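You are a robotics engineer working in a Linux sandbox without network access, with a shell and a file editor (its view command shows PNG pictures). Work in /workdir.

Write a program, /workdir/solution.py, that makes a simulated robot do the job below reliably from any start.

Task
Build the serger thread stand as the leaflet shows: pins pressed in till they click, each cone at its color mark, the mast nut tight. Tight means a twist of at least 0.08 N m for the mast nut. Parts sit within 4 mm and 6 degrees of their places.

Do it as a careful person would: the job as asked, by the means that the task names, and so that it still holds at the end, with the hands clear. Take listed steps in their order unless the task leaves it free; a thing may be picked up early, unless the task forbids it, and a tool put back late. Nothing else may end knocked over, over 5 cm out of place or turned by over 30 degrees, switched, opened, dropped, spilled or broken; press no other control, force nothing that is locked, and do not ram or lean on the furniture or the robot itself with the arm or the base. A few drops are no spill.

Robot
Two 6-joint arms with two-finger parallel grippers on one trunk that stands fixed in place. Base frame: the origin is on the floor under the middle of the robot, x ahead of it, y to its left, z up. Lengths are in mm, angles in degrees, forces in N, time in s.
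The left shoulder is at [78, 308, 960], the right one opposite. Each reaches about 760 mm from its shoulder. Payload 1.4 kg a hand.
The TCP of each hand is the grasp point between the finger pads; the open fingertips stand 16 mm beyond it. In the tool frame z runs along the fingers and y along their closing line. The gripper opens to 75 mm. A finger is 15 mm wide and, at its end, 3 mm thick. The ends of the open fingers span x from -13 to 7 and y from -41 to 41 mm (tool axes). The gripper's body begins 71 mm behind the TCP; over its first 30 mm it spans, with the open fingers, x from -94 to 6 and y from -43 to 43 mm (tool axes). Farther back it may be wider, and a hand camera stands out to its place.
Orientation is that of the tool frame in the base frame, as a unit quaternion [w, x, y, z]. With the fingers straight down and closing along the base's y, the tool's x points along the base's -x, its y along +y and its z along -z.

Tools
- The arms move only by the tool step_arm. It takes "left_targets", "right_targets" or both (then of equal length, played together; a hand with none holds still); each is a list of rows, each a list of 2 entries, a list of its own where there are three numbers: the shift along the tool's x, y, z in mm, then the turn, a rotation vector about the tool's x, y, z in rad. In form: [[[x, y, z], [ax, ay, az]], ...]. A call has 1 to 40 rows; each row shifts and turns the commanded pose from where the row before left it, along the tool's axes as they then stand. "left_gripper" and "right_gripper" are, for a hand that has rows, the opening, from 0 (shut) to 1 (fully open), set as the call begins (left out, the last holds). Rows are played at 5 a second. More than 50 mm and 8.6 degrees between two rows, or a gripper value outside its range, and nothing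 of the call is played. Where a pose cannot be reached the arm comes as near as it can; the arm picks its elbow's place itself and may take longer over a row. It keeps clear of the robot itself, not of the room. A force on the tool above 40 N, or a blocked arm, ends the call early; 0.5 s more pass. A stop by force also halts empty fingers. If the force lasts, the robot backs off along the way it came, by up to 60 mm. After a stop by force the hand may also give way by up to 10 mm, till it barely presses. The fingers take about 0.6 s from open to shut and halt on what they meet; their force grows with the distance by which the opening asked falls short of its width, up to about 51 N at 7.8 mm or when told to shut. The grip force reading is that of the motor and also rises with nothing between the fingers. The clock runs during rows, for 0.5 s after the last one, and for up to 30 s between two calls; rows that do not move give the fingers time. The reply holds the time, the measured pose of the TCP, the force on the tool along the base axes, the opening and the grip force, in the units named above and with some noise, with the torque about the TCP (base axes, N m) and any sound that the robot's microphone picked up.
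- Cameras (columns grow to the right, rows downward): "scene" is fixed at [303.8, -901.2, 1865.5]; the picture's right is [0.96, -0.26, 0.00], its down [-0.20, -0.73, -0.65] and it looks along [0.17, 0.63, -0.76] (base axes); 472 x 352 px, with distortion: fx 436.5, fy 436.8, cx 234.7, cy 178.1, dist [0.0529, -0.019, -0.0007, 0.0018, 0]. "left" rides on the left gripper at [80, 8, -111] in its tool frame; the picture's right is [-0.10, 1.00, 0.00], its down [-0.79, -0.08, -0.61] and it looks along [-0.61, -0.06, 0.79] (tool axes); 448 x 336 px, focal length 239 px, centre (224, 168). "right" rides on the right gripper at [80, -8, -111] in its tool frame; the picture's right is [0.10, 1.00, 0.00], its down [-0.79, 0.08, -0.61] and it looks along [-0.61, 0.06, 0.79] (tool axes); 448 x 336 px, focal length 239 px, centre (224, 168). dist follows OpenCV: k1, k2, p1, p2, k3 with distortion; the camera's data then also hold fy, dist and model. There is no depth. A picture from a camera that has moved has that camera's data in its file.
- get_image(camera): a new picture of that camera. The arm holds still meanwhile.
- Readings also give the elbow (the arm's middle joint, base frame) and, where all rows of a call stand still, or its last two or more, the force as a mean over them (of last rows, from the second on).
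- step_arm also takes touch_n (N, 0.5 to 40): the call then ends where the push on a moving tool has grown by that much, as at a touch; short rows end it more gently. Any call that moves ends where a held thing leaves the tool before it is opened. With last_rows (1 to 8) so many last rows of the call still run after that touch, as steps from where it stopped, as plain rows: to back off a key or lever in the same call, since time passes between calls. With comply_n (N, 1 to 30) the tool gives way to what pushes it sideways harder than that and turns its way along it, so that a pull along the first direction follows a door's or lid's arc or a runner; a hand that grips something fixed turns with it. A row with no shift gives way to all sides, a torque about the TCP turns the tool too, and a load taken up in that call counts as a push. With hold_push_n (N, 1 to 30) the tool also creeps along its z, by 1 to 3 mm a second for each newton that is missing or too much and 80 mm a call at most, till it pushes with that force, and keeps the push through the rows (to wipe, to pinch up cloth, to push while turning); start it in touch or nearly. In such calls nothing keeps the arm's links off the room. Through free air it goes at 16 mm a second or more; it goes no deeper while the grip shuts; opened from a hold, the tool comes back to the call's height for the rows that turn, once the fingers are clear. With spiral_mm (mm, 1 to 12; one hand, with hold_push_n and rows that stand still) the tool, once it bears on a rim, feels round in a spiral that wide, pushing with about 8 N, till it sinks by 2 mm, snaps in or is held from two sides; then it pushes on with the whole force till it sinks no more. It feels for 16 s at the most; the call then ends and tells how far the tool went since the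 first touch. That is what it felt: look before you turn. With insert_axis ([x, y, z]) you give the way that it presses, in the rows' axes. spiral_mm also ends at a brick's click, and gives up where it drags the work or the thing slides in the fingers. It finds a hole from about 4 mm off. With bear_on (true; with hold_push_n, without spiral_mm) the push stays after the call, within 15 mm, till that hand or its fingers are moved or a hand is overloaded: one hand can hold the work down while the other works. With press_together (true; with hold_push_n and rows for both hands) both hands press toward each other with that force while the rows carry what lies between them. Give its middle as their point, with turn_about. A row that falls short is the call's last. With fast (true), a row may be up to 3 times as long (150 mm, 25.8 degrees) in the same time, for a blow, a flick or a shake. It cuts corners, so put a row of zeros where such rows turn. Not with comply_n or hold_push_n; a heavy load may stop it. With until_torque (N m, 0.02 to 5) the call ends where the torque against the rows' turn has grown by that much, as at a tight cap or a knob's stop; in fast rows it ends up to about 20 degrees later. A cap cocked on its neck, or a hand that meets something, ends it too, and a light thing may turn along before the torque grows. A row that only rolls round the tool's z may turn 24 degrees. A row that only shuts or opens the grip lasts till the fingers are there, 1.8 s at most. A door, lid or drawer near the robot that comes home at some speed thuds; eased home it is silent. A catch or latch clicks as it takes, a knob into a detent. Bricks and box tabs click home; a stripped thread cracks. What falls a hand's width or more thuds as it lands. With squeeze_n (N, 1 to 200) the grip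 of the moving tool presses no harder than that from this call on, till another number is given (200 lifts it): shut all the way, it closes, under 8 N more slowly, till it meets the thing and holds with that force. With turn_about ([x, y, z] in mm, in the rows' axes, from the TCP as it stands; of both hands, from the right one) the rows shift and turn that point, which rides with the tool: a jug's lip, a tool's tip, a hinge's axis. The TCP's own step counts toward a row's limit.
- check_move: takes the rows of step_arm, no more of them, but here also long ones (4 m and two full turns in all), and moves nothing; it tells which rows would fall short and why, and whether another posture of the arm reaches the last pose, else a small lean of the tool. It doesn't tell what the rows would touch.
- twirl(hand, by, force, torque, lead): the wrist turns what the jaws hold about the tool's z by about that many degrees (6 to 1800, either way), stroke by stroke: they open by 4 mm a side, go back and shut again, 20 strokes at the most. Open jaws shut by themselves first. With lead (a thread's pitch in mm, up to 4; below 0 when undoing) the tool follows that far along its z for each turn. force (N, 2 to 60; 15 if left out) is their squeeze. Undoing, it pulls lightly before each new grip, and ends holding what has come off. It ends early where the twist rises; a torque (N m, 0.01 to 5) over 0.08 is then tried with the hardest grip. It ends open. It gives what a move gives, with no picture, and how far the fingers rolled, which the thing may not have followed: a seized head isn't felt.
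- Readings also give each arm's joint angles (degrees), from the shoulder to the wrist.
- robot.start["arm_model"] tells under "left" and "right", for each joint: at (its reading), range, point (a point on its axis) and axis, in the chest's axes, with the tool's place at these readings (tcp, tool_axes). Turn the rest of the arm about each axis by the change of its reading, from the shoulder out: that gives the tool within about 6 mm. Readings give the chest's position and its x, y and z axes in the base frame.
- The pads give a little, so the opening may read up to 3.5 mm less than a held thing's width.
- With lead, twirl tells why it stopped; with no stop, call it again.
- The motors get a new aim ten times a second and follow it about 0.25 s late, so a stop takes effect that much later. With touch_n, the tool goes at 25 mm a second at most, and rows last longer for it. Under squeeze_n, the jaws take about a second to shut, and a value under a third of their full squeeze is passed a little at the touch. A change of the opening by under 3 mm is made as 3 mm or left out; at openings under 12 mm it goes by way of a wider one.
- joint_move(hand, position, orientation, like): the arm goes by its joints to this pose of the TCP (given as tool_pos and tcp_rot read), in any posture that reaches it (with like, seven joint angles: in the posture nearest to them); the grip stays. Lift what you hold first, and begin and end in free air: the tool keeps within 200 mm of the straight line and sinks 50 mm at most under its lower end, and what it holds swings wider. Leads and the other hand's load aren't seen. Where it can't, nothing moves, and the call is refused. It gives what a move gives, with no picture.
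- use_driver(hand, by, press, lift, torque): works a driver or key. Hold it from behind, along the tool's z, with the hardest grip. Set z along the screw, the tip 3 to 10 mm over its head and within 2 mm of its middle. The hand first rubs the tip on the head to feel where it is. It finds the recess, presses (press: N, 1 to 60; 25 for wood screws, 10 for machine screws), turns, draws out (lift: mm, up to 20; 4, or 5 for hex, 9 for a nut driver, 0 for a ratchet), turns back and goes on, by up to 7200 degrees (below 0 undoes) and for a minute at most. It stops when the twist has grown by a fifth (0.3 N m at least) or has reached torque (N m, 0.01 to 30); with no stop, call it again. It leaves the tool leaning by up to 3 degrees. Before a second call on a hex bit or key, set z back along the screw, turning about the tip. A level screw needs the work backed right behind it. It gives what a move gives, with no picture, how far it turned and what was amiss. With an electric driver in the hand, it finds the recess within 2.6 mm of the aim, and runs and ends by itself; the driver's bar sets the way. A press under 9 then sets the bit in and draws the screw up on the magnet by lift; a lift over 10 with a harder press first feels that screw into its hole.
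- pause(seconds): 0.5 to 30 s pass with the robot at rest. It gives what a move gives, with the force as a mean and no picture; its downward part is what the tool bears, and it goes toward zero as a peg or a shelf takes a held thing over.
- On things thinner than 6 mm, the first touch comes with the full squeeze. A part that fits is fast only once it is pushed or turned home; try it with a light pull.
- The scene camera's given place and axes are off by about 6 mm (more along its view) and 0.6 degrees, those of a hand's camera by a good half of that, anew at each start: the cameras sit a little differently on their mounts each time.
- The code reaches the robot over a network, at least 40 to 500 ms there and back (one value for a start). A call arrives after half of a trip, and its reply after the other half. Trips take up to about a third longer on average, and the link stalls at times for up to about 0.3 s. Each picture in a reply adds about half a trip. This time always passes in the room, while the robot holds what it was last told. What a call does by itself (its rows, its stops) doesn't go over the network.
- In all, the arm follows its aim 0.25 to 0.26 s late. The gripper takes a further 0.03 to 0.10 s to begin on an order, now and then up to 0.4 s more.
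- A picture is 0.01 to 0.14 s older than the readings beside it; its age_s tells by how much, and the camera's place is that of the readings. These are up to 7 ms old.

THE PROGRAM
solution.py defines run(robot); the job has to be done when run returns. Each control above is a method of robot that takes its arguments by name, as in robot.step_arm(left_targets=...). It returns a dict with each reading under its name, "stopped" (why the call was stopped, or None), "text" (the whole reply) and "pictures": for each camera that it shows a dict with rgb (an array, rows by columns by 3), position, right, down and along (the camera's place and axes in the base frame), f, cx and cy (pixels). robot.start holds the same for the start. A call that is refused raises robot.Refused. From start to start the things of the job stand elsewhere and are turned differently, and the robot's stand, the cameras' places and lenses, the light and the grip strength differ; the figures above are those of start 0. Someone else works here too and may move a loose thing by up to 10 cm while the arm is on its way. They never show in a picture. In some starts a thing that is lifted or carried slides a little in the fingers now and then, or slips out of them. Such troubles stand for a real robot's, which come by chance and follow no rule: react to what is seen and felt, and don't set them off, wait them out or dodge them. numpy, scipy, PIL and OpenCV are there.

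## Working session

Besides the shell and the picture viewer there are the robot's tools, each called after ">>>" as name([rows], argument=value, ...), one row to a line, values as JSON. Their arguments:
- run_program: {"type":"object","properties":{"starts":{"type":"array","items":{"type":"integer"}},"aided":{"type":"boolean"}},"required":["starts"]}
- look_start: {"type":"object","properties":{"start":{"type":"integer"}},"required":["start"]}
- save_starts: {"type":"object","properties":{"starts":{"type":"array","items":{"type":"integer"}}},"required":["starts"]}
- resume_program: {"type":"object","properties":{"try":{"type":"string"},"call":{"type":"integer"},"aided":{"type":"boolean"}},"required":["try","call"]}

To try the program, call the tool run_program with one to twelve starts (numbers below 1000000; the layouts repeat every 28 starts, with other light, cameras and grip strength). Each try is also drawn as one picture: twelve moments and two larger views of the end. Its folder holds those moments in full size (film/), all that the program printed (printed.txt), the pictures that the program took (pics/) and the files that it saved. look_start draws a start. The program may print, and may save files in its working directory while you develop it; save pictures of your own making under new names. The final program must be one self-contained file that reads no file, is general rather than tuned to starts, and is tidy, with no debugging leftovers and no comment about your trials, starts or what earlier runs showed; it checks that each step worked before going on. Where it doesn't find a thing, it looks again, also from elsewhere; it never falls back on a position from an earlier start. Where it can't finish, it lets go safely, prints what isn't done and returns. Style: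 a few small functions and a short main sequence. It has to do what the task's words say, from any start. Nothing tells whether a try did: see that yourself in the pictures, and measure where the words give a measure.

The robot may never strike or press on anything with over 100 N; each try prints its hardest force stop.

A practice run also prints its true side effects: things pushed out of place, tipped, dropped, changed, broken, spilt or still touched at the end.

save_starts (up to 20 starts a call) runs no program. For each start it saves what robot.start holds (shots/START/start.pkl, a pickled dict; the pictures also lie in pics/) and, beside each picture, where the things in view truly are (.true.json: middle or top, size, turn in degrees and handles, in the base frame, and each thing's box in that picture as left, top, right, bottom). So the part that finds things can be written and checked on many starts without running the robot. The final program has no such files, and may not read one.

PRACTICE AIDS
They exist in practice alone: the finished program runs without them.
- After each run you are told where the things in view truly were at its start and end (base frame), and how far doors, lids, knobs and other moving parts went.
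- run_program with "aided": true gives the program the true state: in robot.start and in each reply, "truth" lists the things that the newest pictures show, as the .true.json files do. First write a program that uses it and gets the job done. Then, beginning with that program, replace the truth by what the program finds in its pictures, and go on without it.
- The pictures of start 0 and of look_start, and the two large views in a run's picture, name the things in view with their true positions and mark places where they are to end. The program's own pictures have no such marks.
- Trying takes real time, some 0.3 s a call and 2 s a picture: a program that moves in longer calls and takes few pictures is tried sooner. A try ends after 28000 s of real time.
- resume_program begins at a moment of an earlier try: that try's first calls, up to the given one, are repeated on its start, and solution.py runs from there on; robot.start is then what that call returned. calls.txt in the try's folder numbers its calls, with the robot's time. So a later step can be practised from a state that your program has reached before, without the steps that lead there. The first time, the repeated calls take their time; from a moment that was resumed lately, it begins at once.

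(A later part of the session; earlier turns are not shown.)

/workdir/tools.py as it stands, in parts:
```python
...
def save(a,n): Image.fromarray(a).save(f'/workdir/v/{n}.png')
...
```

>>> run_program(starts=[415,408,420,422,425,427,432,434,436,440,443,444])

```text
start 415: the program ran to its end; ended at 2492 s after 1424 calls; force stops 0; side effects: none; picture: runs/045_start415/film.png
truly, at the start (base frame, mm): cone holder middle [524.0, -215.0, 768.0], turned 3.0 degrees; serger cone middle [616.0, 392.0, 803.0], turned 76.0 degrees; cone holder middle [366.0, -156.0, 768.0], turned -100.0 degrees; serger cone middle [525.0, 425.0, 803.0], turned -90.0 degrees; cone holder middle [634.0, -158.0, 768.0], turned -136.0 degrees; serger cone middle [633.0, 310.0, 803.0], turned -161.0 degrees; cone holder middle [713.0, -255.0, 763.0], turned 159.0 degrees; serger cone middle [532.0, 342.0, 803.0], turned -6.0 degrees; steel mast middle [450.0, -160.0, 806.0], turned -90.0 degrees; mast extension middle [450.0, -220.0, 807.0], turned -90.0 degrees; thread guide bar middle [478.0, 98.0, 757.0], turned -89.0 degrees; spool pin middle [445.0, 445.0, 799.0], turned -90.0 degrees; spool pin middle [445.0, 399.0, 799.0], turned -90.0 degrees; spool pin middle [445.0, 353.0, 799.0], turned -90.0 degrees; spool pin middle [445.0, 307.0, 799.0], turned -90.0 degrees; mast nut middle [400.0, -299.0, 759.0], turned 70.0 degrees
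truly, at the end (base frame, mm): cone holder middle [560.0, 218.0, 790.0], turned 47.0 degrees; serger cone middle [560.0, 217.0, 829.0], turned 52.0 degrees; cone holder middle [560.0, 24.0, 790.0], turned -90.0 degrees; serger cone middle [560.0, 136.0, 829.0], turned -117.0 degrees; serger cone middle [561.0, 22.0, 829.0], turned 162.0 degrees; cone holder middle [560.0, -58.0, 790.0], turned 161.0 degrees; serger cone middle [559.0, -57.0, 829.0], turned -25.0 degrees; steel mast middle [560.0, 80.0, 828.0], turned -90.0 degrees; mast extension middle [560.0, 80.0, 919.0], turned -89.0 degrees; thread guide bar middle [560.0, 80.0, 959.0], turned -92.0 degrees; mast nut middle [560.0, 80.0, 973.0], turned 20.0 degrees
The nut stands 0.0 mm over the bar and holds a twist of 0.34 N m.
The stand is built.

start 408: the program ran to its end; ended at 2773 s after 1345 calls; force stops 0; side effects: none; picture: runs/045_start408/film.png
truly, at the start (base frame, mm): cone holder middle [580.0, -325.0, 768.0], turned -90.0 degrees; serger cone middle [739.0, 256.0, 803.0], turned 104.0 degrees; cone holder middle [404.0, -403.0, 768.0], turned 35.0 degrees; serger cone middle [575.0, 275.0, 803.0], turned -90.0 degrees; cone holder middle [670.0, -325.0, 768.0], turned -90.0 degrees; serger cone middle [656.0, 221.0, 803.0], turned 95.0 degrees; cone holder middle [710.0, -413.0, 768.0], turned 98.0 degrees; serger cone middle [575.0, 183.0, 803.0], turned -90.0 degrees; steel mast middle [500.0, -310.0, 806.0], turned -90.0 degrees; mast extension middle [500.0, -370.0, 807.0], turned -90.0 degrees; thread guide bar middle [495.0, -70.0, 757.0], turned -89.0 degrees; spool pin middle [495.0, 295.0, 799.0], turned -90.0 degrees; spool pin middle [495.0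, 249.0, 799.0], turned -90.0 degrees; spool pin middle [495.0, 203.0, 799.0], turned -90.0 degrees; spool pin middle [495.0, 157.0, 799.0], turned -90.0 degrees; mast nut middle [452.0, -503.0, 753.0], turned -4.0 degrees
truly, at the end (base frame, mm): cone holder middle [610.0, 68.0, 790.0], turned 11.0 degrees; serger cone middle [611.0, 68.0, 829.0], turned 81.0 degrees; cone holder middle [609.0, -126.0, 790.0], turned 73.0 degrees; serger cone middle [610.0, -15.0, 829.0], turned -122.0 degrees; cone holder middle [609.0, -208.0, 790.0], turned -125.0 degrees; serger cone middle [609.0, -126.0, 829.0], turned 91.0 degrees; cone holder middle [609.0, -14.0, 790.0], turned 129.0 degrees; serger cone middle [610.0, -208.0, 829.0], turned -125.0 degrees; steel mast middle [610.0, -70.0, 828.0], turned -90.0 degrees; mast extension middle [610.0, -70.0, 919.0], turned -88.0 degrees; thread guide bar middle [610.0, -70.0, 959.0], turned -92.0 degrees; mast nut middle [610.0, -70.0, 973.0], turned -53.0 degrees
Trouble: the nut has moved
The nut stands 0.1 mm over the bar and holds a twist of 0.31 N m.
The stand is built.

start 420: the program ran to its end; ended at 2690 s after 1397 calls; force stops 0; side effects: none; picture: runs/045_start420/film.png
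truly, at the start (base frame, mm): cone holder middle [580.0, -275.0, 768.0], turned -90.0 degrees; serger cone middle [688.0, 341.0, 803.0], turned -170.0 degrees; cone holder middle [406.0, -315.0, 768.0], turned -63.0 degrees; serger cone middle [575.0, 325.0, 803.0], turned -90.0 degrees; cone holder middle [670.0, -275.0, 768.0], turned -90.0 degrees; serger cone middle [665.0, 233.0, 803.0], turned -90.0 degrees; cone holder middle [671.0, -379.0, 768.0], turned -176.0 degrees; serger cone middle [575.0, 233.0, 803.0], turned -90.0 degrees; steel mast middle [500.0, -260.0, 806.0], turned -90.0 degrees; mast extension middle [500.0, -320.0, 807.0], turned -90.0 degrees; thread guide bar middle [447.0, -44.0, 757.0], turned 79.0 degrees; spool pin middle [495.0, 345.0, 799.0], turned -90.0 degrees; spool pin middle [495.0, 299.0, 799.0], turned -90.0 degrees; spool pin middle [495.0, 253.0, 799.0], turned -90.0 degrees; spool pin middle [495.0, 207.0, 799.0], turned -90.0 degrees; mast nut middle [520.0, -449.0, 754.0], turned 36.0 degrees
truly, at the end (base frame, mm): serger cone middle [609.0, 117.0, 829.0], turned 178.0 degrees; cone holder middle [610.0, 37.0, 790.0], turned -45.0 degrees; serger cone middle [610.0, 37.0, 829.0], turned -125.0 degrees; cone holder middle [609.0, -158.0, 790.0], turned -114.0 degrees; serger cone middle [609.0, -75.0, 829.0], turned -166.0 degrees; cone holder middle [609.0, -76.0, 790.0], turned -137.0 degrees; serger cone middle [609.0, -158.0, 829.0], turned -142.0 degrees; steel mast middle [610.0, -20.0, 828.0], turned -90.0 degrees; mast extension middle [610.0, -20.0, 919.0], turned -88.0 degrees; thread guide bar middle [610.0, -20.0, 959.0], turned 88.0 degrees; mast nut middle [610.0, -20.0, 973.0], turned 27.0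 degrees
Trouble: the holder has moved
Trouble: the cone has moved
Trouble: the cone has moved
The nut stands 0.1 mm over the bar and holds a twist of 0.18 N m.
The stand is built.

start 422: the program ran to its end; ended at 2179 s after 1159 calls; force stops 0; side effects: none; picture: runs/045_start422/film.png
truly, at the start (base frame, mm): cone holder middle [480.0, -175.0, 768.0], turned -90.0 degrees; serger cone middle [544.0, 440.0, 803.0], turned 87.0 degrees; cone holder middle [416.0, -339.0, 768.0], turned -154.0 degrees; serger cone middle [475.0, 425.0, 803.0], turned -90.0 degrees; cone holder middle [562.0, -154.0, 768.0], turned -82.0 degrees; serger cone middle [740.0, 326.0, 763.0], turned 83.0 degrees; cone holder middle [663.0, -268.0, 763.0], turned -150.0 degrees; serger cone middle [501.0, 353.0, 803.0], turned -169.0 degrees; steel mast middle [400.0, -160.0, 806.0], turned -90.0 degrees; mast extension middle [400.0, -220.0, 807.0], turned -90.0 degrees; thread guide bar middle [395.0, 80.0, 757.0], turned -89.0 degrees; spool pin middle [395.0, 445.0, 799.0], turned -90.0 degrees; spool pin middle [395.0, 399.0, 799.0], turned -90.0 degrees; spool pin middle [395.0, 353.0, 799.0], turned -90.0 degrees; spool pin middle [395.0, 307.0, 799.0], turned -90.0 degrees; mast nut middle [314.0, -266.0, 759.0], turned 25.0 degrees
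truly, at the end (base frame, mm): cone holder middle [510.0, -58.0, 790.0], turned -118.0 degrees; serger cone middle [509.0, 217.0, 829.0], turned 55.0 degrees; serger cone middle [510.0, 136.0, 829.0], turned -125.0 degrees; cone holder middle [510.0, 136.0, 790.0], turned -88.0 degrees; serger cone middle [509.0, 22.0, 829.0], turned 179.0 degrees; serger cone middle [510.0, -56.0, 829.0], turned 134.0 degrees; steel mast middle [510.0, 80.0, 828.0], turned 0.0 degrees; mast extension middle [510.0, 80.0, 919.0], turned -89.0 degrees; thread guide bar middle [510.0, 80.0, 959.0], turned 88.0 degrees; mast nut middle [510.0, 80.0, 973.0], turned -58.0 degrees
Trouble: cannot make out the scene round the holder
The nut stands 0.1 mm over the bar and holds a twist of 0.23 N m.
The stand is built.

start 425: the program ran to its end; ended at 2022 s after 1226 calls; force stops 0; side effects: none; picture: runs/045_start425/film.png
truly, at the start (base frame, mm): cone holder middle [502.0, -249.0, 768.0], turned -176.0 degrees; serger cone middle [735.0, 322.0, 763.0], turned 79.0 degrees; cone holder middle [336.0, -300.0, 768.0], turned 143.0 degrees; serger cone middle [453.0, 330.0, 803.0], turned 93.0 degrees; cone holder middle [589.0, -259.0, 768.0], turned 29.0 degrees; serger cone middle [553.0, 231.0, 803.0], turned -102.0 degrees; cone holder middle [542.0, -357.0, 768.0], turned 94.0 degrees; serger cone middle [467.0, 253.0, 803.0], turned 17.0 degrees; steel mast middle [400.0, -260.0, 806.0], turned -90.0 degrees; mast extension middle [400.0, -320.0, 807.0], turned -90.0 degrees; thread guide bar middle [395.0, -20.0, 757.0], turned -89.0 degrees; spool pin middle [395.0, 345.0, 799.0], turned -90.0 degrees; spool pin middle [395.0, 299.0,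 799.0], turned -90.0 degrees; spool pin middle [395.0, 253.0, 799.0], turned -90.0 degrees; spool pin middle [395.0, 207.0, 799.0], turned -90.0 degrees; mast nut middle [445.0, -457.0, 753.0], turned 6.0 degrees
truly, at the end (base frame, mm): cone holder middle [510.0, -158.0, 790.0], turned -128.0 degrees; serger cone middle [511.0, 117.0, 829.0], turned 34.0 degrees; serger cone middle [509.0, 37.0, 829.0], turned 65.0 degrees; serger cone middle [510.0, -76.0, 829.0], turned -143.0 degrees; cone holder middle [510.0, -76.0, 790.0], turned 95.0 degrees; serger cone middle [511.0, -158.0, 829.0], turned -13.0 degrees; steel mast middle [510.0, -20.0, 828.0], turned -91.0 degrees; mast extension middle [510.0, -20.0, 919.0], turned -90.0 degrees; thread guide bar middle [510.0, -20.0, 959.0], turned 88.0 degrees; mast nut middle [510.0, -20.0, 973.0], turned 18.0 degrees
The nut stands 0.2 mm over the bar and holds a twist of 0.33 N m.
The stand is built.

start 427: the program ran to its end; ended at 2176 s after 1182 calls; force stops 0; side effects: none; picture: runs/045_start427/film.png
truly, at the start (base frame, mm): cone holder middle [480.0, -125.0, 768.0], turned -90.0 degrees; serger cone middle [737.0, 463.0, 763.0], turned -97.0 degrees; cone holder middle [309.0, -142.0, 768.0], turned -104.0 degrees; serger cone middle [475.0, 475.0, 803.0], turned -90.0 degrees; cone holder middle [570.0, -125.0, 768.0], turned -90.0 degrees; serger cone middle [594.0, 378.0, 803.0], turned 77.0 degrees; cone holder middle [656.0, -132.0, 764.0], turned 96.0 degrees; serger cone middle [475.0, 383.0, 803.0], turned -90.0 degrees; steel mast middle [400.0, -110.0, 806.0], turned -90.0 degrees; mast extension middle [400.0, -170.0, 807.0], turned -90.0 degrees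; thread guide bar middle [395.0, 130.0, 757.0], turned -89.0 degrees; spool pin middle [395.0, 495.0, 799.0], turned -90.0 degrees; spool pin middle [395.0, 449.0, 799.0], turned -90.0 degrees; spool pin middle [395.0, 403.0, 799.0], turned -90.0 degrees; spool pin middle [395.0, 357.0, 799.0], turned -90.0 degrees; mast nut middle [378.0, -268.0, 759.0], turned 104.0 degrees
truly, at the end (base frame, mm): cone holder middle [509.0, -8.0, 790.0], turned -122.0 degrees; serger cone middle [510.0, 268.0, 829.0], turned -97.0 degrees; cone holder middle [510.0, 186.0, 790.0], turned -62.0 degrees; serger cone middle [509.0, 187.0, 829.0], turned -125.0 degrees; cone holder middle [509.0, 74.0, 790.0], turned -95.0 degrees; serger cone middle [509.0, 74.0, 829.0], turned 38.0 degrees; cone holder middle [510.0, 268.0, 790.0], turned -139.0 degrees; serger cone middle [508.0, -8.0, 829.0], turned -130.0 degrees; steel mast middle [510.0, 130.0, 828.0], turned 0.0 degrees; mast extension middle [510.0, 130.0, 919.0], turned 2.0 degrees; thread guide bar middle [510.0, 130.0, 959.0], turned 88.0 degrees; mast nut middle [510.0, 130.0, 973.0], turned 30.0 degrees; thread stand project board middle [465.0, 130.0, 754.0], turned -90.0 degrees
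The nut stands 0.0 mm over the bar and holds a twist of 0.36 N m.
The stand is built.

start 432: the program ran to its end; ended at 2070 s after 1228 calls; force stops 0; side effects: none; picture: runs/045_start432/film.png
truly, at the start (base frame, mm): cone holder middle [530.0, -175.0, 768.0], turned -90.0 degrees; serger cone middle [689.0, 429.0, 803.0], turned 93.0 degrees; cone holder middle [511.0, -324.0, 768.0], turned -171.0 degrees; serger cone middle [496.0, 442.0, 803.0], turned 174.0 degrees; cone holder middle [460.0, -79.0, 768.0], turned 103.0 degrees; serger cone middle [640.0, 347.0, 803.0], turned 160.0 degrees; cone holder middle [600.0, -288.0, 768.0], turned -74.0 degrees; serger cone middle [508.0, 348.0, 803.0], turned 57.0 degrees; steel mast middle [450.0, -160.0, 806.0], turned -90.0 degrees; mast extension middle [450.0, -220.0, 807.0], turned -90.0 degrees; thread guide bar middle [371.0, 263.0, 757.0], turned 100.0 degrees; spool pin middle [445.0, 445.0, 799.0], turned -90.0 degrees; spool pin middle [445.0, 399.0, 799.0], turned -90.0 degrees; spool pin middle [445.0, 353.0, 799.0], turned -90.0 degrees; spool pin middle [445.0, 307.0, 799.0], turned -90.0 degrees; mast nut middle [411.0, -301.0, 759.0], turned -176.0 degrees
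truly, at the end (base frame, mm): serger cone middle [559.0, 217.0, 829.0], turned 63.0 degrees; cone holder middle [560.0, -58.0, 790.0], turned 169.0 degrees; serger cone middle [559.0, 136.0, 829.0], turned 141.0 degrees; cone holder middle [560.0, 24.0, 790.0], turned 119.0 degrees; serger cone middle [560.0, 25.0, 829.0], turned 100.0 degrees; serger cone middle [560.0, -57.0, 829.0], turned 36.0 degrees; steel mast middle [560.0, 80.0, 828.0], turned 1.0 degrees; mast extension middle [560.0, 80.0, 919.0], turned -88.0 degrees; thread guide bar middle [560.0, 80.0, 959.0], turned 88.0 degrees; mast nut middle [560.0, 80.0, 973.0], turned 94.0 degrees
Trouble: the holder has moved
Trouble: cannot bring the nut to its place with this grip
The nut stands 0.2 mm over the bar and holds a twist of 0.38 N m.
The stand is built.

start 434: the program ran to its end; ended at 2149 s after 1291 calls; force stops 0; side effects: none; picture: runs/045_start434/film.png
truly, at the start (base frame, mm): cone holder middle [530.0, -225.0, 768.0], turned -90.0 degrees; serger cone middle [615.0, 375.0, 803.0], turned -90.0 degrees; cone holder middle [522.0, -370.0, 768.0], turned -134.0 degrees; serger cone middle [498.0, 361.0, 803.0], turned 104.0 degrees; cone holder middle [620.0, -225.0, 768.0], turned -90.0 degrees; serger cone middle [663.0, 288.0, 803.0], turned 66.0 degrees; cone holder middle [663.0, -326.0, 768.0], turned 29.0 degrees; serger cone middle [507.0, 261.0, 803.0], turned 74.0 degrees; steel mast middle [450.0, -210.0, 806.0], turned -90.0 degrees; mast extension middle [450.0, -270.0, 807.0], turned -90.0 degrees; thread guide bar middle [388.0, -221.0, 757.0], turned 92.0 degrees; spool pin middle [445.0, 395.0, 799.0], turned -90.0 degrees;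 spool pin middle [445.0, 349.0, 799.0], turned -90.0 degrees; spool pin middle [445.0, 303.0, 799.0], turned -90.0 degrees; spool pin middle [445.0, 257.0, 799.0], turned -90.0 degrees; mast nut middle [450.0, -340.0, 759.0], turned -90.0 degrees
truly, at the end (base frame, mm): serger cone middle [558.0, 169.0, 829.0], turned -119.0 degrees; cone holder middle [560.0, -26.0, 790.0], turned -99.0 degrees; serger cone middle [560.0, 87.0, 829.0], turned 71.0 degrees; cone holder middle [560.0, -108.0, 790.0], turned -116.0 degrees; serger cone middle [558.0, -25.0, 829.0], turned 81.0 degrees; cone holder middle [560.0, 86.0, 790.0], turned 46.0 degrees; serger cone middle [559.0, -107.0, 829.0], turned 64.0 degrees; steel mast middle [560.0, 30.0, 828.0], turned -89.0 degrees; mast extension middle [560.0, 30.0, 919.0], turned -87.0 degrees; thread guide bar middle [560.0, 30.0, 959.0], turned -90.0 degrees; mast nut middle [560.0, 30.0, 973.0], turned -159.0 degrees
The nut stands 0.0 mm over the bar and holds a twist of 0.18 N m.
The stand is built.

start 436: the program ran to its end; ended at 4477 s after 2624 calls; force stops 0; side effects: none; picture: runs/045_start436/film.png
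truly, at the start (base frame, mm): cone holder middle [580.0, -325.0, 768.0], turned -90.0 degrees; serger cone middle [739.0, 256.0, 803.0], turned 104.0 degrees; cone holder middle [404.0, -403.0, 768.0], turned 35.0 degrees; serger cone middle [575.0, 275.0, 803.0], turned -90.0 degrees; cone holder middle [670.0, -325.0, 768.0], turned -90.0 degrees; serger cone middle [656.0, 221.0, 803.0], turned 95.0 degrees; cone holder middle [710.0, -413.0, 768.0], turned 98.0 degrees; serger cone middle [575.0, 183.0, 803.0], turned -90.0 degrees; steel mast middle [500.0, -310.0, 806.0], turned -90.0 degrees; mast extension middle [500.0, -370.0, 807.0], turned -90.0 degrees; thread guide bar middle [495.0, -70.0, 757.0], turned -89.0 degrees; spool pin middle [495.0, 295.0, 799.0], turned -90.0 degrees; spool pin middle [495.0, 249.0, 799.0], turned -90.0 degrees; spool pin middle [495.0, 203.0, 799.0], turned -90.0 degrees; spool pin middle [495.0, 157.0, 799.0], turned -90.0 degrees; mast nut middle [452.0, -503.0, 753.0], turned -4.0 degrees
truly, at the end (base frame, mm): cone holder middle [610.0, 68.0, 790.0], turned 8.0 degrees; serger cone middle [609.0, 69.0, 829.0], turned 80.0 degrees; cone holder middle [610.0, -126.0, 790.0], turned 73.0 degrees; serger cone middle [609.0, -14.0, 829.0], turned -119.0 degrees; cone holder middle [610.0, -14.0, 790.0], turned -106.0 degrees; serger cone middle [609.0, -126.0, 829.0], turned 91.0 degrees; cone holder middle [610.0, -208.0, 790.0], turned 104.0 degrees; serger cone middle [610.0, -209.0, 829.0], turned -114.0 degrees; steel mast middle [610.0, -70.0, 828.0], turned -90.0 degrees; mast extension middle [610.0, -70.0, 919.0], turned -90.0 degrees; thread guide bar middle [610.0, -70.0, 959.0], turned -87.0 degrees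; mast nut middle [422.0, -12.0, 759.0], turned 150.0 degrees
Trouble: the nut does not go on
Trouble: the nut does not go on
Trouble: the nut does not go on
Trouble: the nut does not go on
Trouble: the nut does not go on
Trouble: the nut does not go on
Trouble: the nut does not go on
Trouble: the nut does not go on
Gave up: too many tries at one step. Not in place or not tight: nut.

start 440: the program ran to its end; ended at 2139 s after 1312 calls; force stops 0; side effects: none; picture: runs/045_start440/film.png
truly, at the start (base frame, mm): cone holder middle [530.0, -275.0, 768.0], turned -90.0 degrees; serger cone middle [656.0, 291.0, 803.0], turned 21.0 degrees; cone holder middle [375.0, -318.0, 768.0], turned -164.0 degrees; serger cone middle [525.0, 325.0, 803.0], turned -90.0 degrees; cone holder middle [620.0, -275.0, 768.0], turned -90.0 degrees; serger cone middle [659.0, 208.0, 803.0], turned 156.0 degrees; cone holder middle [655.0, -171.0, 768.0], turned 91.0 degrees; serger cone middle [564.0, 251.0, 803.0], turned 94.0 degrees; steel mast middle [450.0, -260.0, 806.0], turned -90.0 degrees; mast extension middle [450.0, -320.0, 807.0], turned -90.0 degrees; thread guide bar middle [445.0, -20.0, 757.0], turned -89.0 degrees; spool pin middle [445.0, 345.0, 799.0], turned -90.0 degrees; spool pin middle [445.0, 299.0, 799.0], turned -90.0 degrees; spool pin middle [445.0, 253.0, 799.0], turned -90.0 degrees; spool pin middle [445.0, 207.0, 799.0], turned -90.0 degrees; mast nut middle [422.0, -449.0, 754.0], turned -5.0 degrees
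truly, at the end (base frame, mm): serger cone middle [560.0, 118.0, 829.0], turned 31.0 degrees; cone holder middle [560.0, -75.0, 790.0], turned -127.0 degrees; serger cone middle [561.0, 38.0, 829.0], turned -119.0 degrees; cone holder middle [560.0, 36.0, 790.0], turned -83.0 degrees; serger cone middle [560.0, -75.0, 829.0], turned 112.0 degrees; cone holder middle [560.0, -158.0, 790.0], turned 82.0 degrees; serger cone middle [561.0, -158.0, 829.0], turned 82.0 degrees; steel mast middle [560.0, -20.0, 828.0], turned -90.0 degrees; mast extension middle [560.0, -20.0, 919.0], turned -89.0 degrees; thread guide bar middle [560.0, -20.0, 959.0], turned -93.0 degrees; mast nut middle [560.0, -20.0, 973.0], turned -10.0 degrees
Trouble: the cone has moved
The nut stands 0.2 mm over the bar and holds a twist of 0.22 N m.
The stand is built.

start 443: the program ran to its end; ended at 2490 s after 1283 calls; force stops 0; side effects: none; picture: runs/045_start443/film.png
truly, at the start (base frame, mm): cone holder middle [524.0, -215.0, 768.0], turned 3.0 degrees; serger cone middle [616.0, 392.0, 803.0], turned 76.0 degrees; cone holder middle [366.0, -156.0, 768.0], turned -100.0 degrees; serger cone middle [525.0, 425.0, 803.0], turned -90.0 degrees; cone holder middle [634.0, -158.0, 768.0], turned -136.0 degrees; serger cone middle [633.0, 310.0, 803.0], turned -161.0 degrees; cone holder middle [713.0, -255.0, 763.0], turned 159.0 degrees; serger cone middle [532.0, 342.0, 803.0], turned -6.0 degrees; steel mast middle [450.0, -160.0, 806.0], turned -90.0 degrees; mast extension middle [450.0, -220.0, 807.0], turned -90.0 degrees; thread guide bar middle [478.0, 98.0, 757.0], turned -89.0 degrees; spool pin middle [445.0, 445.0, 799.0], turned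 -90.0 degrees; spool pin middle [445.0, 399.0, 799.0], turned -90.0 degrees; spool pin middle [445.0, 353.0, 799.0], turned -90.0 degrees; spool pin middle [445.0, 307.0, 799.0], turned -90.0 degrees; mast nut middle [400.0, -299.0, 759.0], turned 70.0 degrees
truly, at the end (base frame, mm): cone holder middle [560.0, -58.0, 790.0], turned -94.0 degrees; serger cone middle [559.0, 218.0, 829.0], turned 50.0 degrees; cone holder middle [560.0, 24.0, 790.0], turned -93.0 degrees; serger cone middle [559.0, 135.0, 829.0], turned -123.0 degrees; serger cone middle [560.0, 24.0, 829.0], turned 159.0 degrees; cone holder middle [560.0, 218.0, 790.0], turned -150.0 degrees; serger cone middle [560.0, -57.0, 829.0], turned -22.0 degrees; steel mast middle [560.0, 80.0, 828.0], turned -89.0 degrees; mast extension middle [560.0, 80.0, 919.0], turned -88.0 degrees; thread guide bar middle [560.0, 80.0, 959.0], turned 89.0 degrees; mast nut middle [560.0, 80.0, 973.0], turned -26.0 degrees
Trouble: cannot bring the nut to its place with this grip
The nut stands 0.0 mm over the bar and holds a twist of 0.36 N m.
The stand is built.

start 444: the program ran to its end; ended at 2268 s after 1270 calls; force stops 0; side effects: none; picture: runs/045_start444/film.png
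truly, at the start (base frame, mm): cone holder middle [530.0, -225.0, 768.0], turned -90.0 degrees; serger cone middle [718.0, 368.0, 792.0], turned 63.0 degrees; cone holder middle [489.0, -330.0, 768.0], turned 16.0 degrees; serger cone middle [525.0, 375.0, 803.0], turned -90.0 degrees; cone holder middle [618.0, -198.0, 768.0], turned -78.0 degrees; serger cone middle [596.0, 283.0, 803.0], turned -89.0 degrees; cone holder middle [676.0, -307.0, 768.0], turned 45.0 degrees; serger cone middle [525.0, 283.0, 803.0], turned -90.0 degrees; steel mast middle [450.0, -210.0, 806.0], turned -90.0 degrees; mast extension middle [450.0, -270.0, 807.0], turned -90.0 degrees; thread guide bar middle [407.0, -30.0, 757.0], turned -64.0 degrees; spool pin middle [445.0, 395.0, 799.0], turned -90.0 degrees; spool pin middle [445.0, 349.0, 799.0], turned -90.0 degrees; spool pin middle [445.0, 303.0, 799.0], turned -90.0 degrees; spool pin middle [445.0, 257.0, 799.0], turned -90.0 degrees; mast nut middle [422.0, -427.0, 748.0], turned 74.0 degrees
truly, at the end (base frame, mm): serger cone middle [560.0, 168.0, 829.0], turned 34.0 degrees; cone holder middle [559.0, -108.0, 790.0], turned -105.0 degrees; serger cone middle [560.0, -26.0, 829.0], turned -117.0 degrees; cone holder middle [560.0, -26.0, 790.0], turned 94.0 degrees; serger cone middle [560.0, -108.0, 829.0], turned -105.0 degrees; steel mast middle [560.0, 30.0, 828.0], turned -89.0 degrees; mast extension middle [560.0, 30.0, 919.0], turned -88.0 degrees; thread guide bar middle [560.0, 30.0, 959.0], turned -91.0 degrees; mast nut middle [560.0, 30.0, 973.0], turned 23.0 degrees
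The nut stands 0.1 mm over the bar and holds a twist of 0.28 N m.
The stand is built.
```

```bash
cd /workdir; cmp solution.py old/final_v2.py && echo same; ls runs | grep ^045; cat runs/045_start436/printed.txt; ls runs/045_start436 runs/045_start436/film; wc -l solution.py
```

```text
same
045_start408
045_start415
045_start420
045_start422
045_start425
045_start427
045_start432
045_start434
045_start436
045_start440
045_start443
045_start444
Trouble: the nut does not go on
Trouble: the nut does not go on
Trouble: the nut does not go on
Trouble: the nut does not go on
Trouble: the nut does not go on
Trouble: the nut does not go on
Trouble: the nut does not go on
Trouble: the nut does not go on
Gave up: too many tries at one step. Not in place or not tight: nut.
runs/045_start436:
calls.txt
film
film.png
pics
printed.txt
solution.py

runs/045_start436/film:
00_0s.png
01_97s.png
02_215s.png
03_426s.png
04_799s.png
05_1095s.png
06_1665s.png
07_2275s.png
08_2947s.png
09_3441s.png
10_4022s.png
11_4477s.png
1714 solution.py
```

View /workdir/runs/045_start436/film.png

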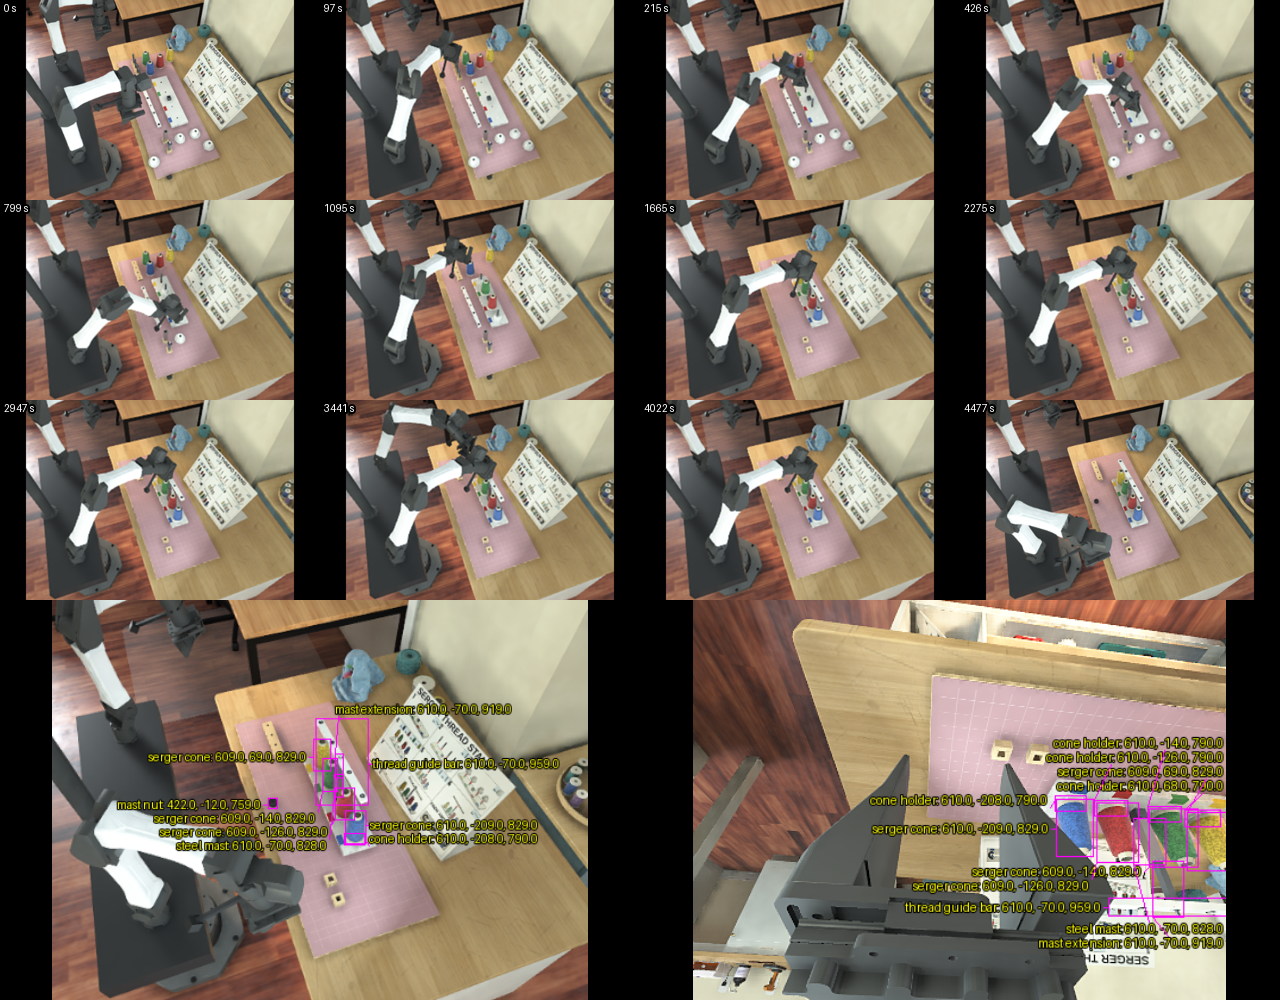

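```bash
cd /workdir; cat m2.py; wc -l runs/045_start436/calls.txt; grep -n -i "twirl" runs/045_start436/calls.txt | cut -c1-300 | head -40; ls runs/045_start436/pics | tail -80 | tr '\n' ' '; ls src; grep -n "does not go on" -B45 -A10 solution.py | sed -n 1,200p
```

```text
import sys,glob,cv2,numpy as np
d=sys.argv[1]; cols=int(sys.argv[2]); sc=float(sys.argv[3]); ims=[]
fs=sorted([f for f in glob.glob('runs/%s/pics/*.png'%d) if '/000_' not in f],key=lambda f:int(f.split('/')[-1].split('_')[0]))
for k in map(int,sys.argv[5:]):
    im=cv2.resize(cv2.imread(fs[k])[::-1,::-1],None,fx=sc,fy=sc,interpolation=cv2.INTER_CUBIC)
    cv2.putText(im,'%d %s'%(k,fs[k].split('/')[-1]),(5,20),0,.6,(0,255,255),2); ims.append(im)
while len(ims)%cols: ims.append(0*ims[0])
cv2.imwrite('v/'+sys.argv[4],np.vstack([np.hstack(ims[i:i+cols]) for i in range(0,len(ims),cols)]))
2624 runs/045_start436/calls.txt
772_left.json 772_left.png 776_left.json 776_left.png 780_left.json 780_left.png 786_left.json 786_left.png 799_left.json 799_left.png 806_right.json 806_right.png 810_right.json 810_right.png 813_right.json 813_right.png 816_right.json 816_right.png 821_right.json 821_right.png 825_right.json 825_right.png 831_right.json 831_right.png 843_right.json 843_right.png 848_right.json 848_right.png 852_right.json 852_right.png 856_right.json 856_right.png 860_right.json 860_right.png 864_right.json 864_right.png 868_right.json 868_right.png 874_right.json 874_right.png 885_right.json 885_right.png 890_right.json 890_right.png 894_right.json 894_right.png 900_right.json 900_right.png 905_right.json 905_right.png 911_right.json 911_right.png 915_right.json 915_right.png 920_left.json 920_left.png 926_left.json 926_left.png 932_left.json 932_left.png 939_left.json 939_left.png 943_left.json 943_left.png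 949_left.json 949_left.png 953_right.json 953_right.png 976_left.json 976_left.png 983_right.json 983_right.png 987_right.json 987_right.png 991_right.json 991_right.png 995_right.json 995_right.png 999_right.json 999_right.png a_geo.py
b_shapes.py
c_map.py
d_arm.py
e_plan.py
f_do.py
g_find.py
h_main.py
x_chk.py
x_dbg.py
x_exp.py
x_log.py
x_only.py
x_run.py
x_settle.py
x_short.py
x_survey.py
1069-
1070-    def hover(self):
1071-        self.arm.approach(self.tool(self.fit.rim + 4), self.part.local[:3, 3])
1072-
1073-    def mouth(self):
1074-        return (self.host.pose @ self.seat)[:3, 3] + (0, 0, self.fit.rim)
1075-
1076-    def inspect(self, both):
1077-        """Looks at the part and its host. The other hand's camera adds what the own one can hardly tell: depth."""
1078-        look(self.arm, self.host)
1079-        if both:
1080-            for distance in 250, 400:
1081-                if view(self.arm.other, self.mouth(), 0, 45, distance, self.mouth()[2] + 20):
1082-                    break
1083-            self.arm.other.park()
1084-
1085-    def push(self, heights, force, rock=0., yaw=1.):
1086-        """Pushes the part to these heights, rocking and turning it by some degrees."""
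1087-        a = np.arange(len(heights)) * np.pi / 3
1088-        leans = np.c_[np.cos(a), np.sin(a), yaw * self.fit.yaw * np.sin(a * .75)] * rock
1089-        leans[-1] = 0
1090-        force = min(force, strength(self.arm, self.arm.rough(self.tool(0))[0], self.mouth()))
1091-        self.arm.follow(list(map(self.tool, heights, leans)), force, self.mouth())
1092-
1093-    def engage(self):
1094-        """Feels for the hole at the spot that the cameras give, then around it."""
1095-        rim, sink = self.fit.rim, self.fit.sink
1096-        self.arm.travel(self.tool(rim + 25))
1097-        look(self.arm, self.host)
1098-        self.arm.line(self.tool(rim + 12))
1099-        for k in range(24):
1100-            self.stray(min(.25 * k, 1.6), np.clip(.4 * (k - 6), 0, 2.4))
1101-            if k % 3 == 0:
1102-                self.hover()
1103-                self.inspect(k % 6 == (0 if self.part.kind in ('bar', 'nut') else 3))
1104-            self.hover()
1105-            if abs(self.arm.trim).max() == TRIM and self.height() > rim + 7:
1106-                break
1107-            self.push(rim + np.array([2, 0, -2]), 0)
1108-            self.push(np.linspace(rim - 2, rim - sink - 4, 10), self.fit.probe, .7)
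1109-            if self.height() < rim - sink:
1110-                return
1111-        self.arm.trim = np.zeros(6)
1112-        self.arm.line(self.tool(rim + 30))
1113-        unload(self.arm)
1114:        raise Trouble('the %s does not go on' % self.part.kind)
1115-
1116-    def lower(self):
1117-        """Slides the part down, easing it off and aside where it catches."""
1118-        catches = 0
1119-        while (before := self.height()) > 9.5 and catches < 24:
1120-            self.push(np.linspace(before, max(before - 18, 0), 9), self.fit.probe, .5, 1 + catches % 4)
1121-            if self.height() > before - 2:
1122-                catches += 1
1123-                self.stray(1.2)
1124-                self.push([self.height() + 3] * 5, 0)
```

```bash
cd /workdir; python3 - <<'E'
from PIL import Image, ImageDraw
import glob
ds=sorted(glob.glob('runs/045_start*'))
ims=[]
for d in ds:
    f=sorted(glob.glob(d+'/film/*.png'))[-1]
    im=Image.open(f).convert('RGB')
    print(d,f,im.size)
    ImageDraw.Draw(im).text((5,5),d[-3:],fill=(255,255,0))
    ims.append(im)
w,h=ims[0].size
for k in range(2):
    M=Image.new('RGB',(3*w,2*h))
    for i,im in enumerate(ims[6*k:6*k+6]):
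        M.paste(im,((i%3)*w,(i//3)*h))
    M=M.resize((int(M.width*1.3),int(M.height*1.3)),Image.LANCZOS)
    M.save(f'v/end045_{k}.png')
E
```

```text
runs/045_start408 runs/045_start408/film/11_2773s.png (640, 400)
runs/045_start415 runs/045_start415/film/11_2492s.png (640, 400)
runs/045_start420 runs/045_start420/film/11_2690s.png (640, 400)
runs/045_start422 runs/045_start422/film/11_2179s.png (640, 400)
runs/045_start425 runs/045_start425/film/11_2022s.png (640, 400)
runs/045_start427 runs/045_start427/film/11_2176s.png (640, 400)
runs/045_start432 runs/045_start432/film/11_2070s.png (640, 400)
runs/045_start434 runs/045_start434/film/11_2149s.png (640, 400)
runs/045_start436 runs/045_start436/film/11_4477s.png (640, 400)
runs/045_start440 runs/045_start440/film/11_2139s.png (640, 400)
runs/045_start443 runs/045_start443/film/11_2490s.png (640, 400)
runs/045_start444 runs/045_start444/film/11_2268s.png (640, 400)
```

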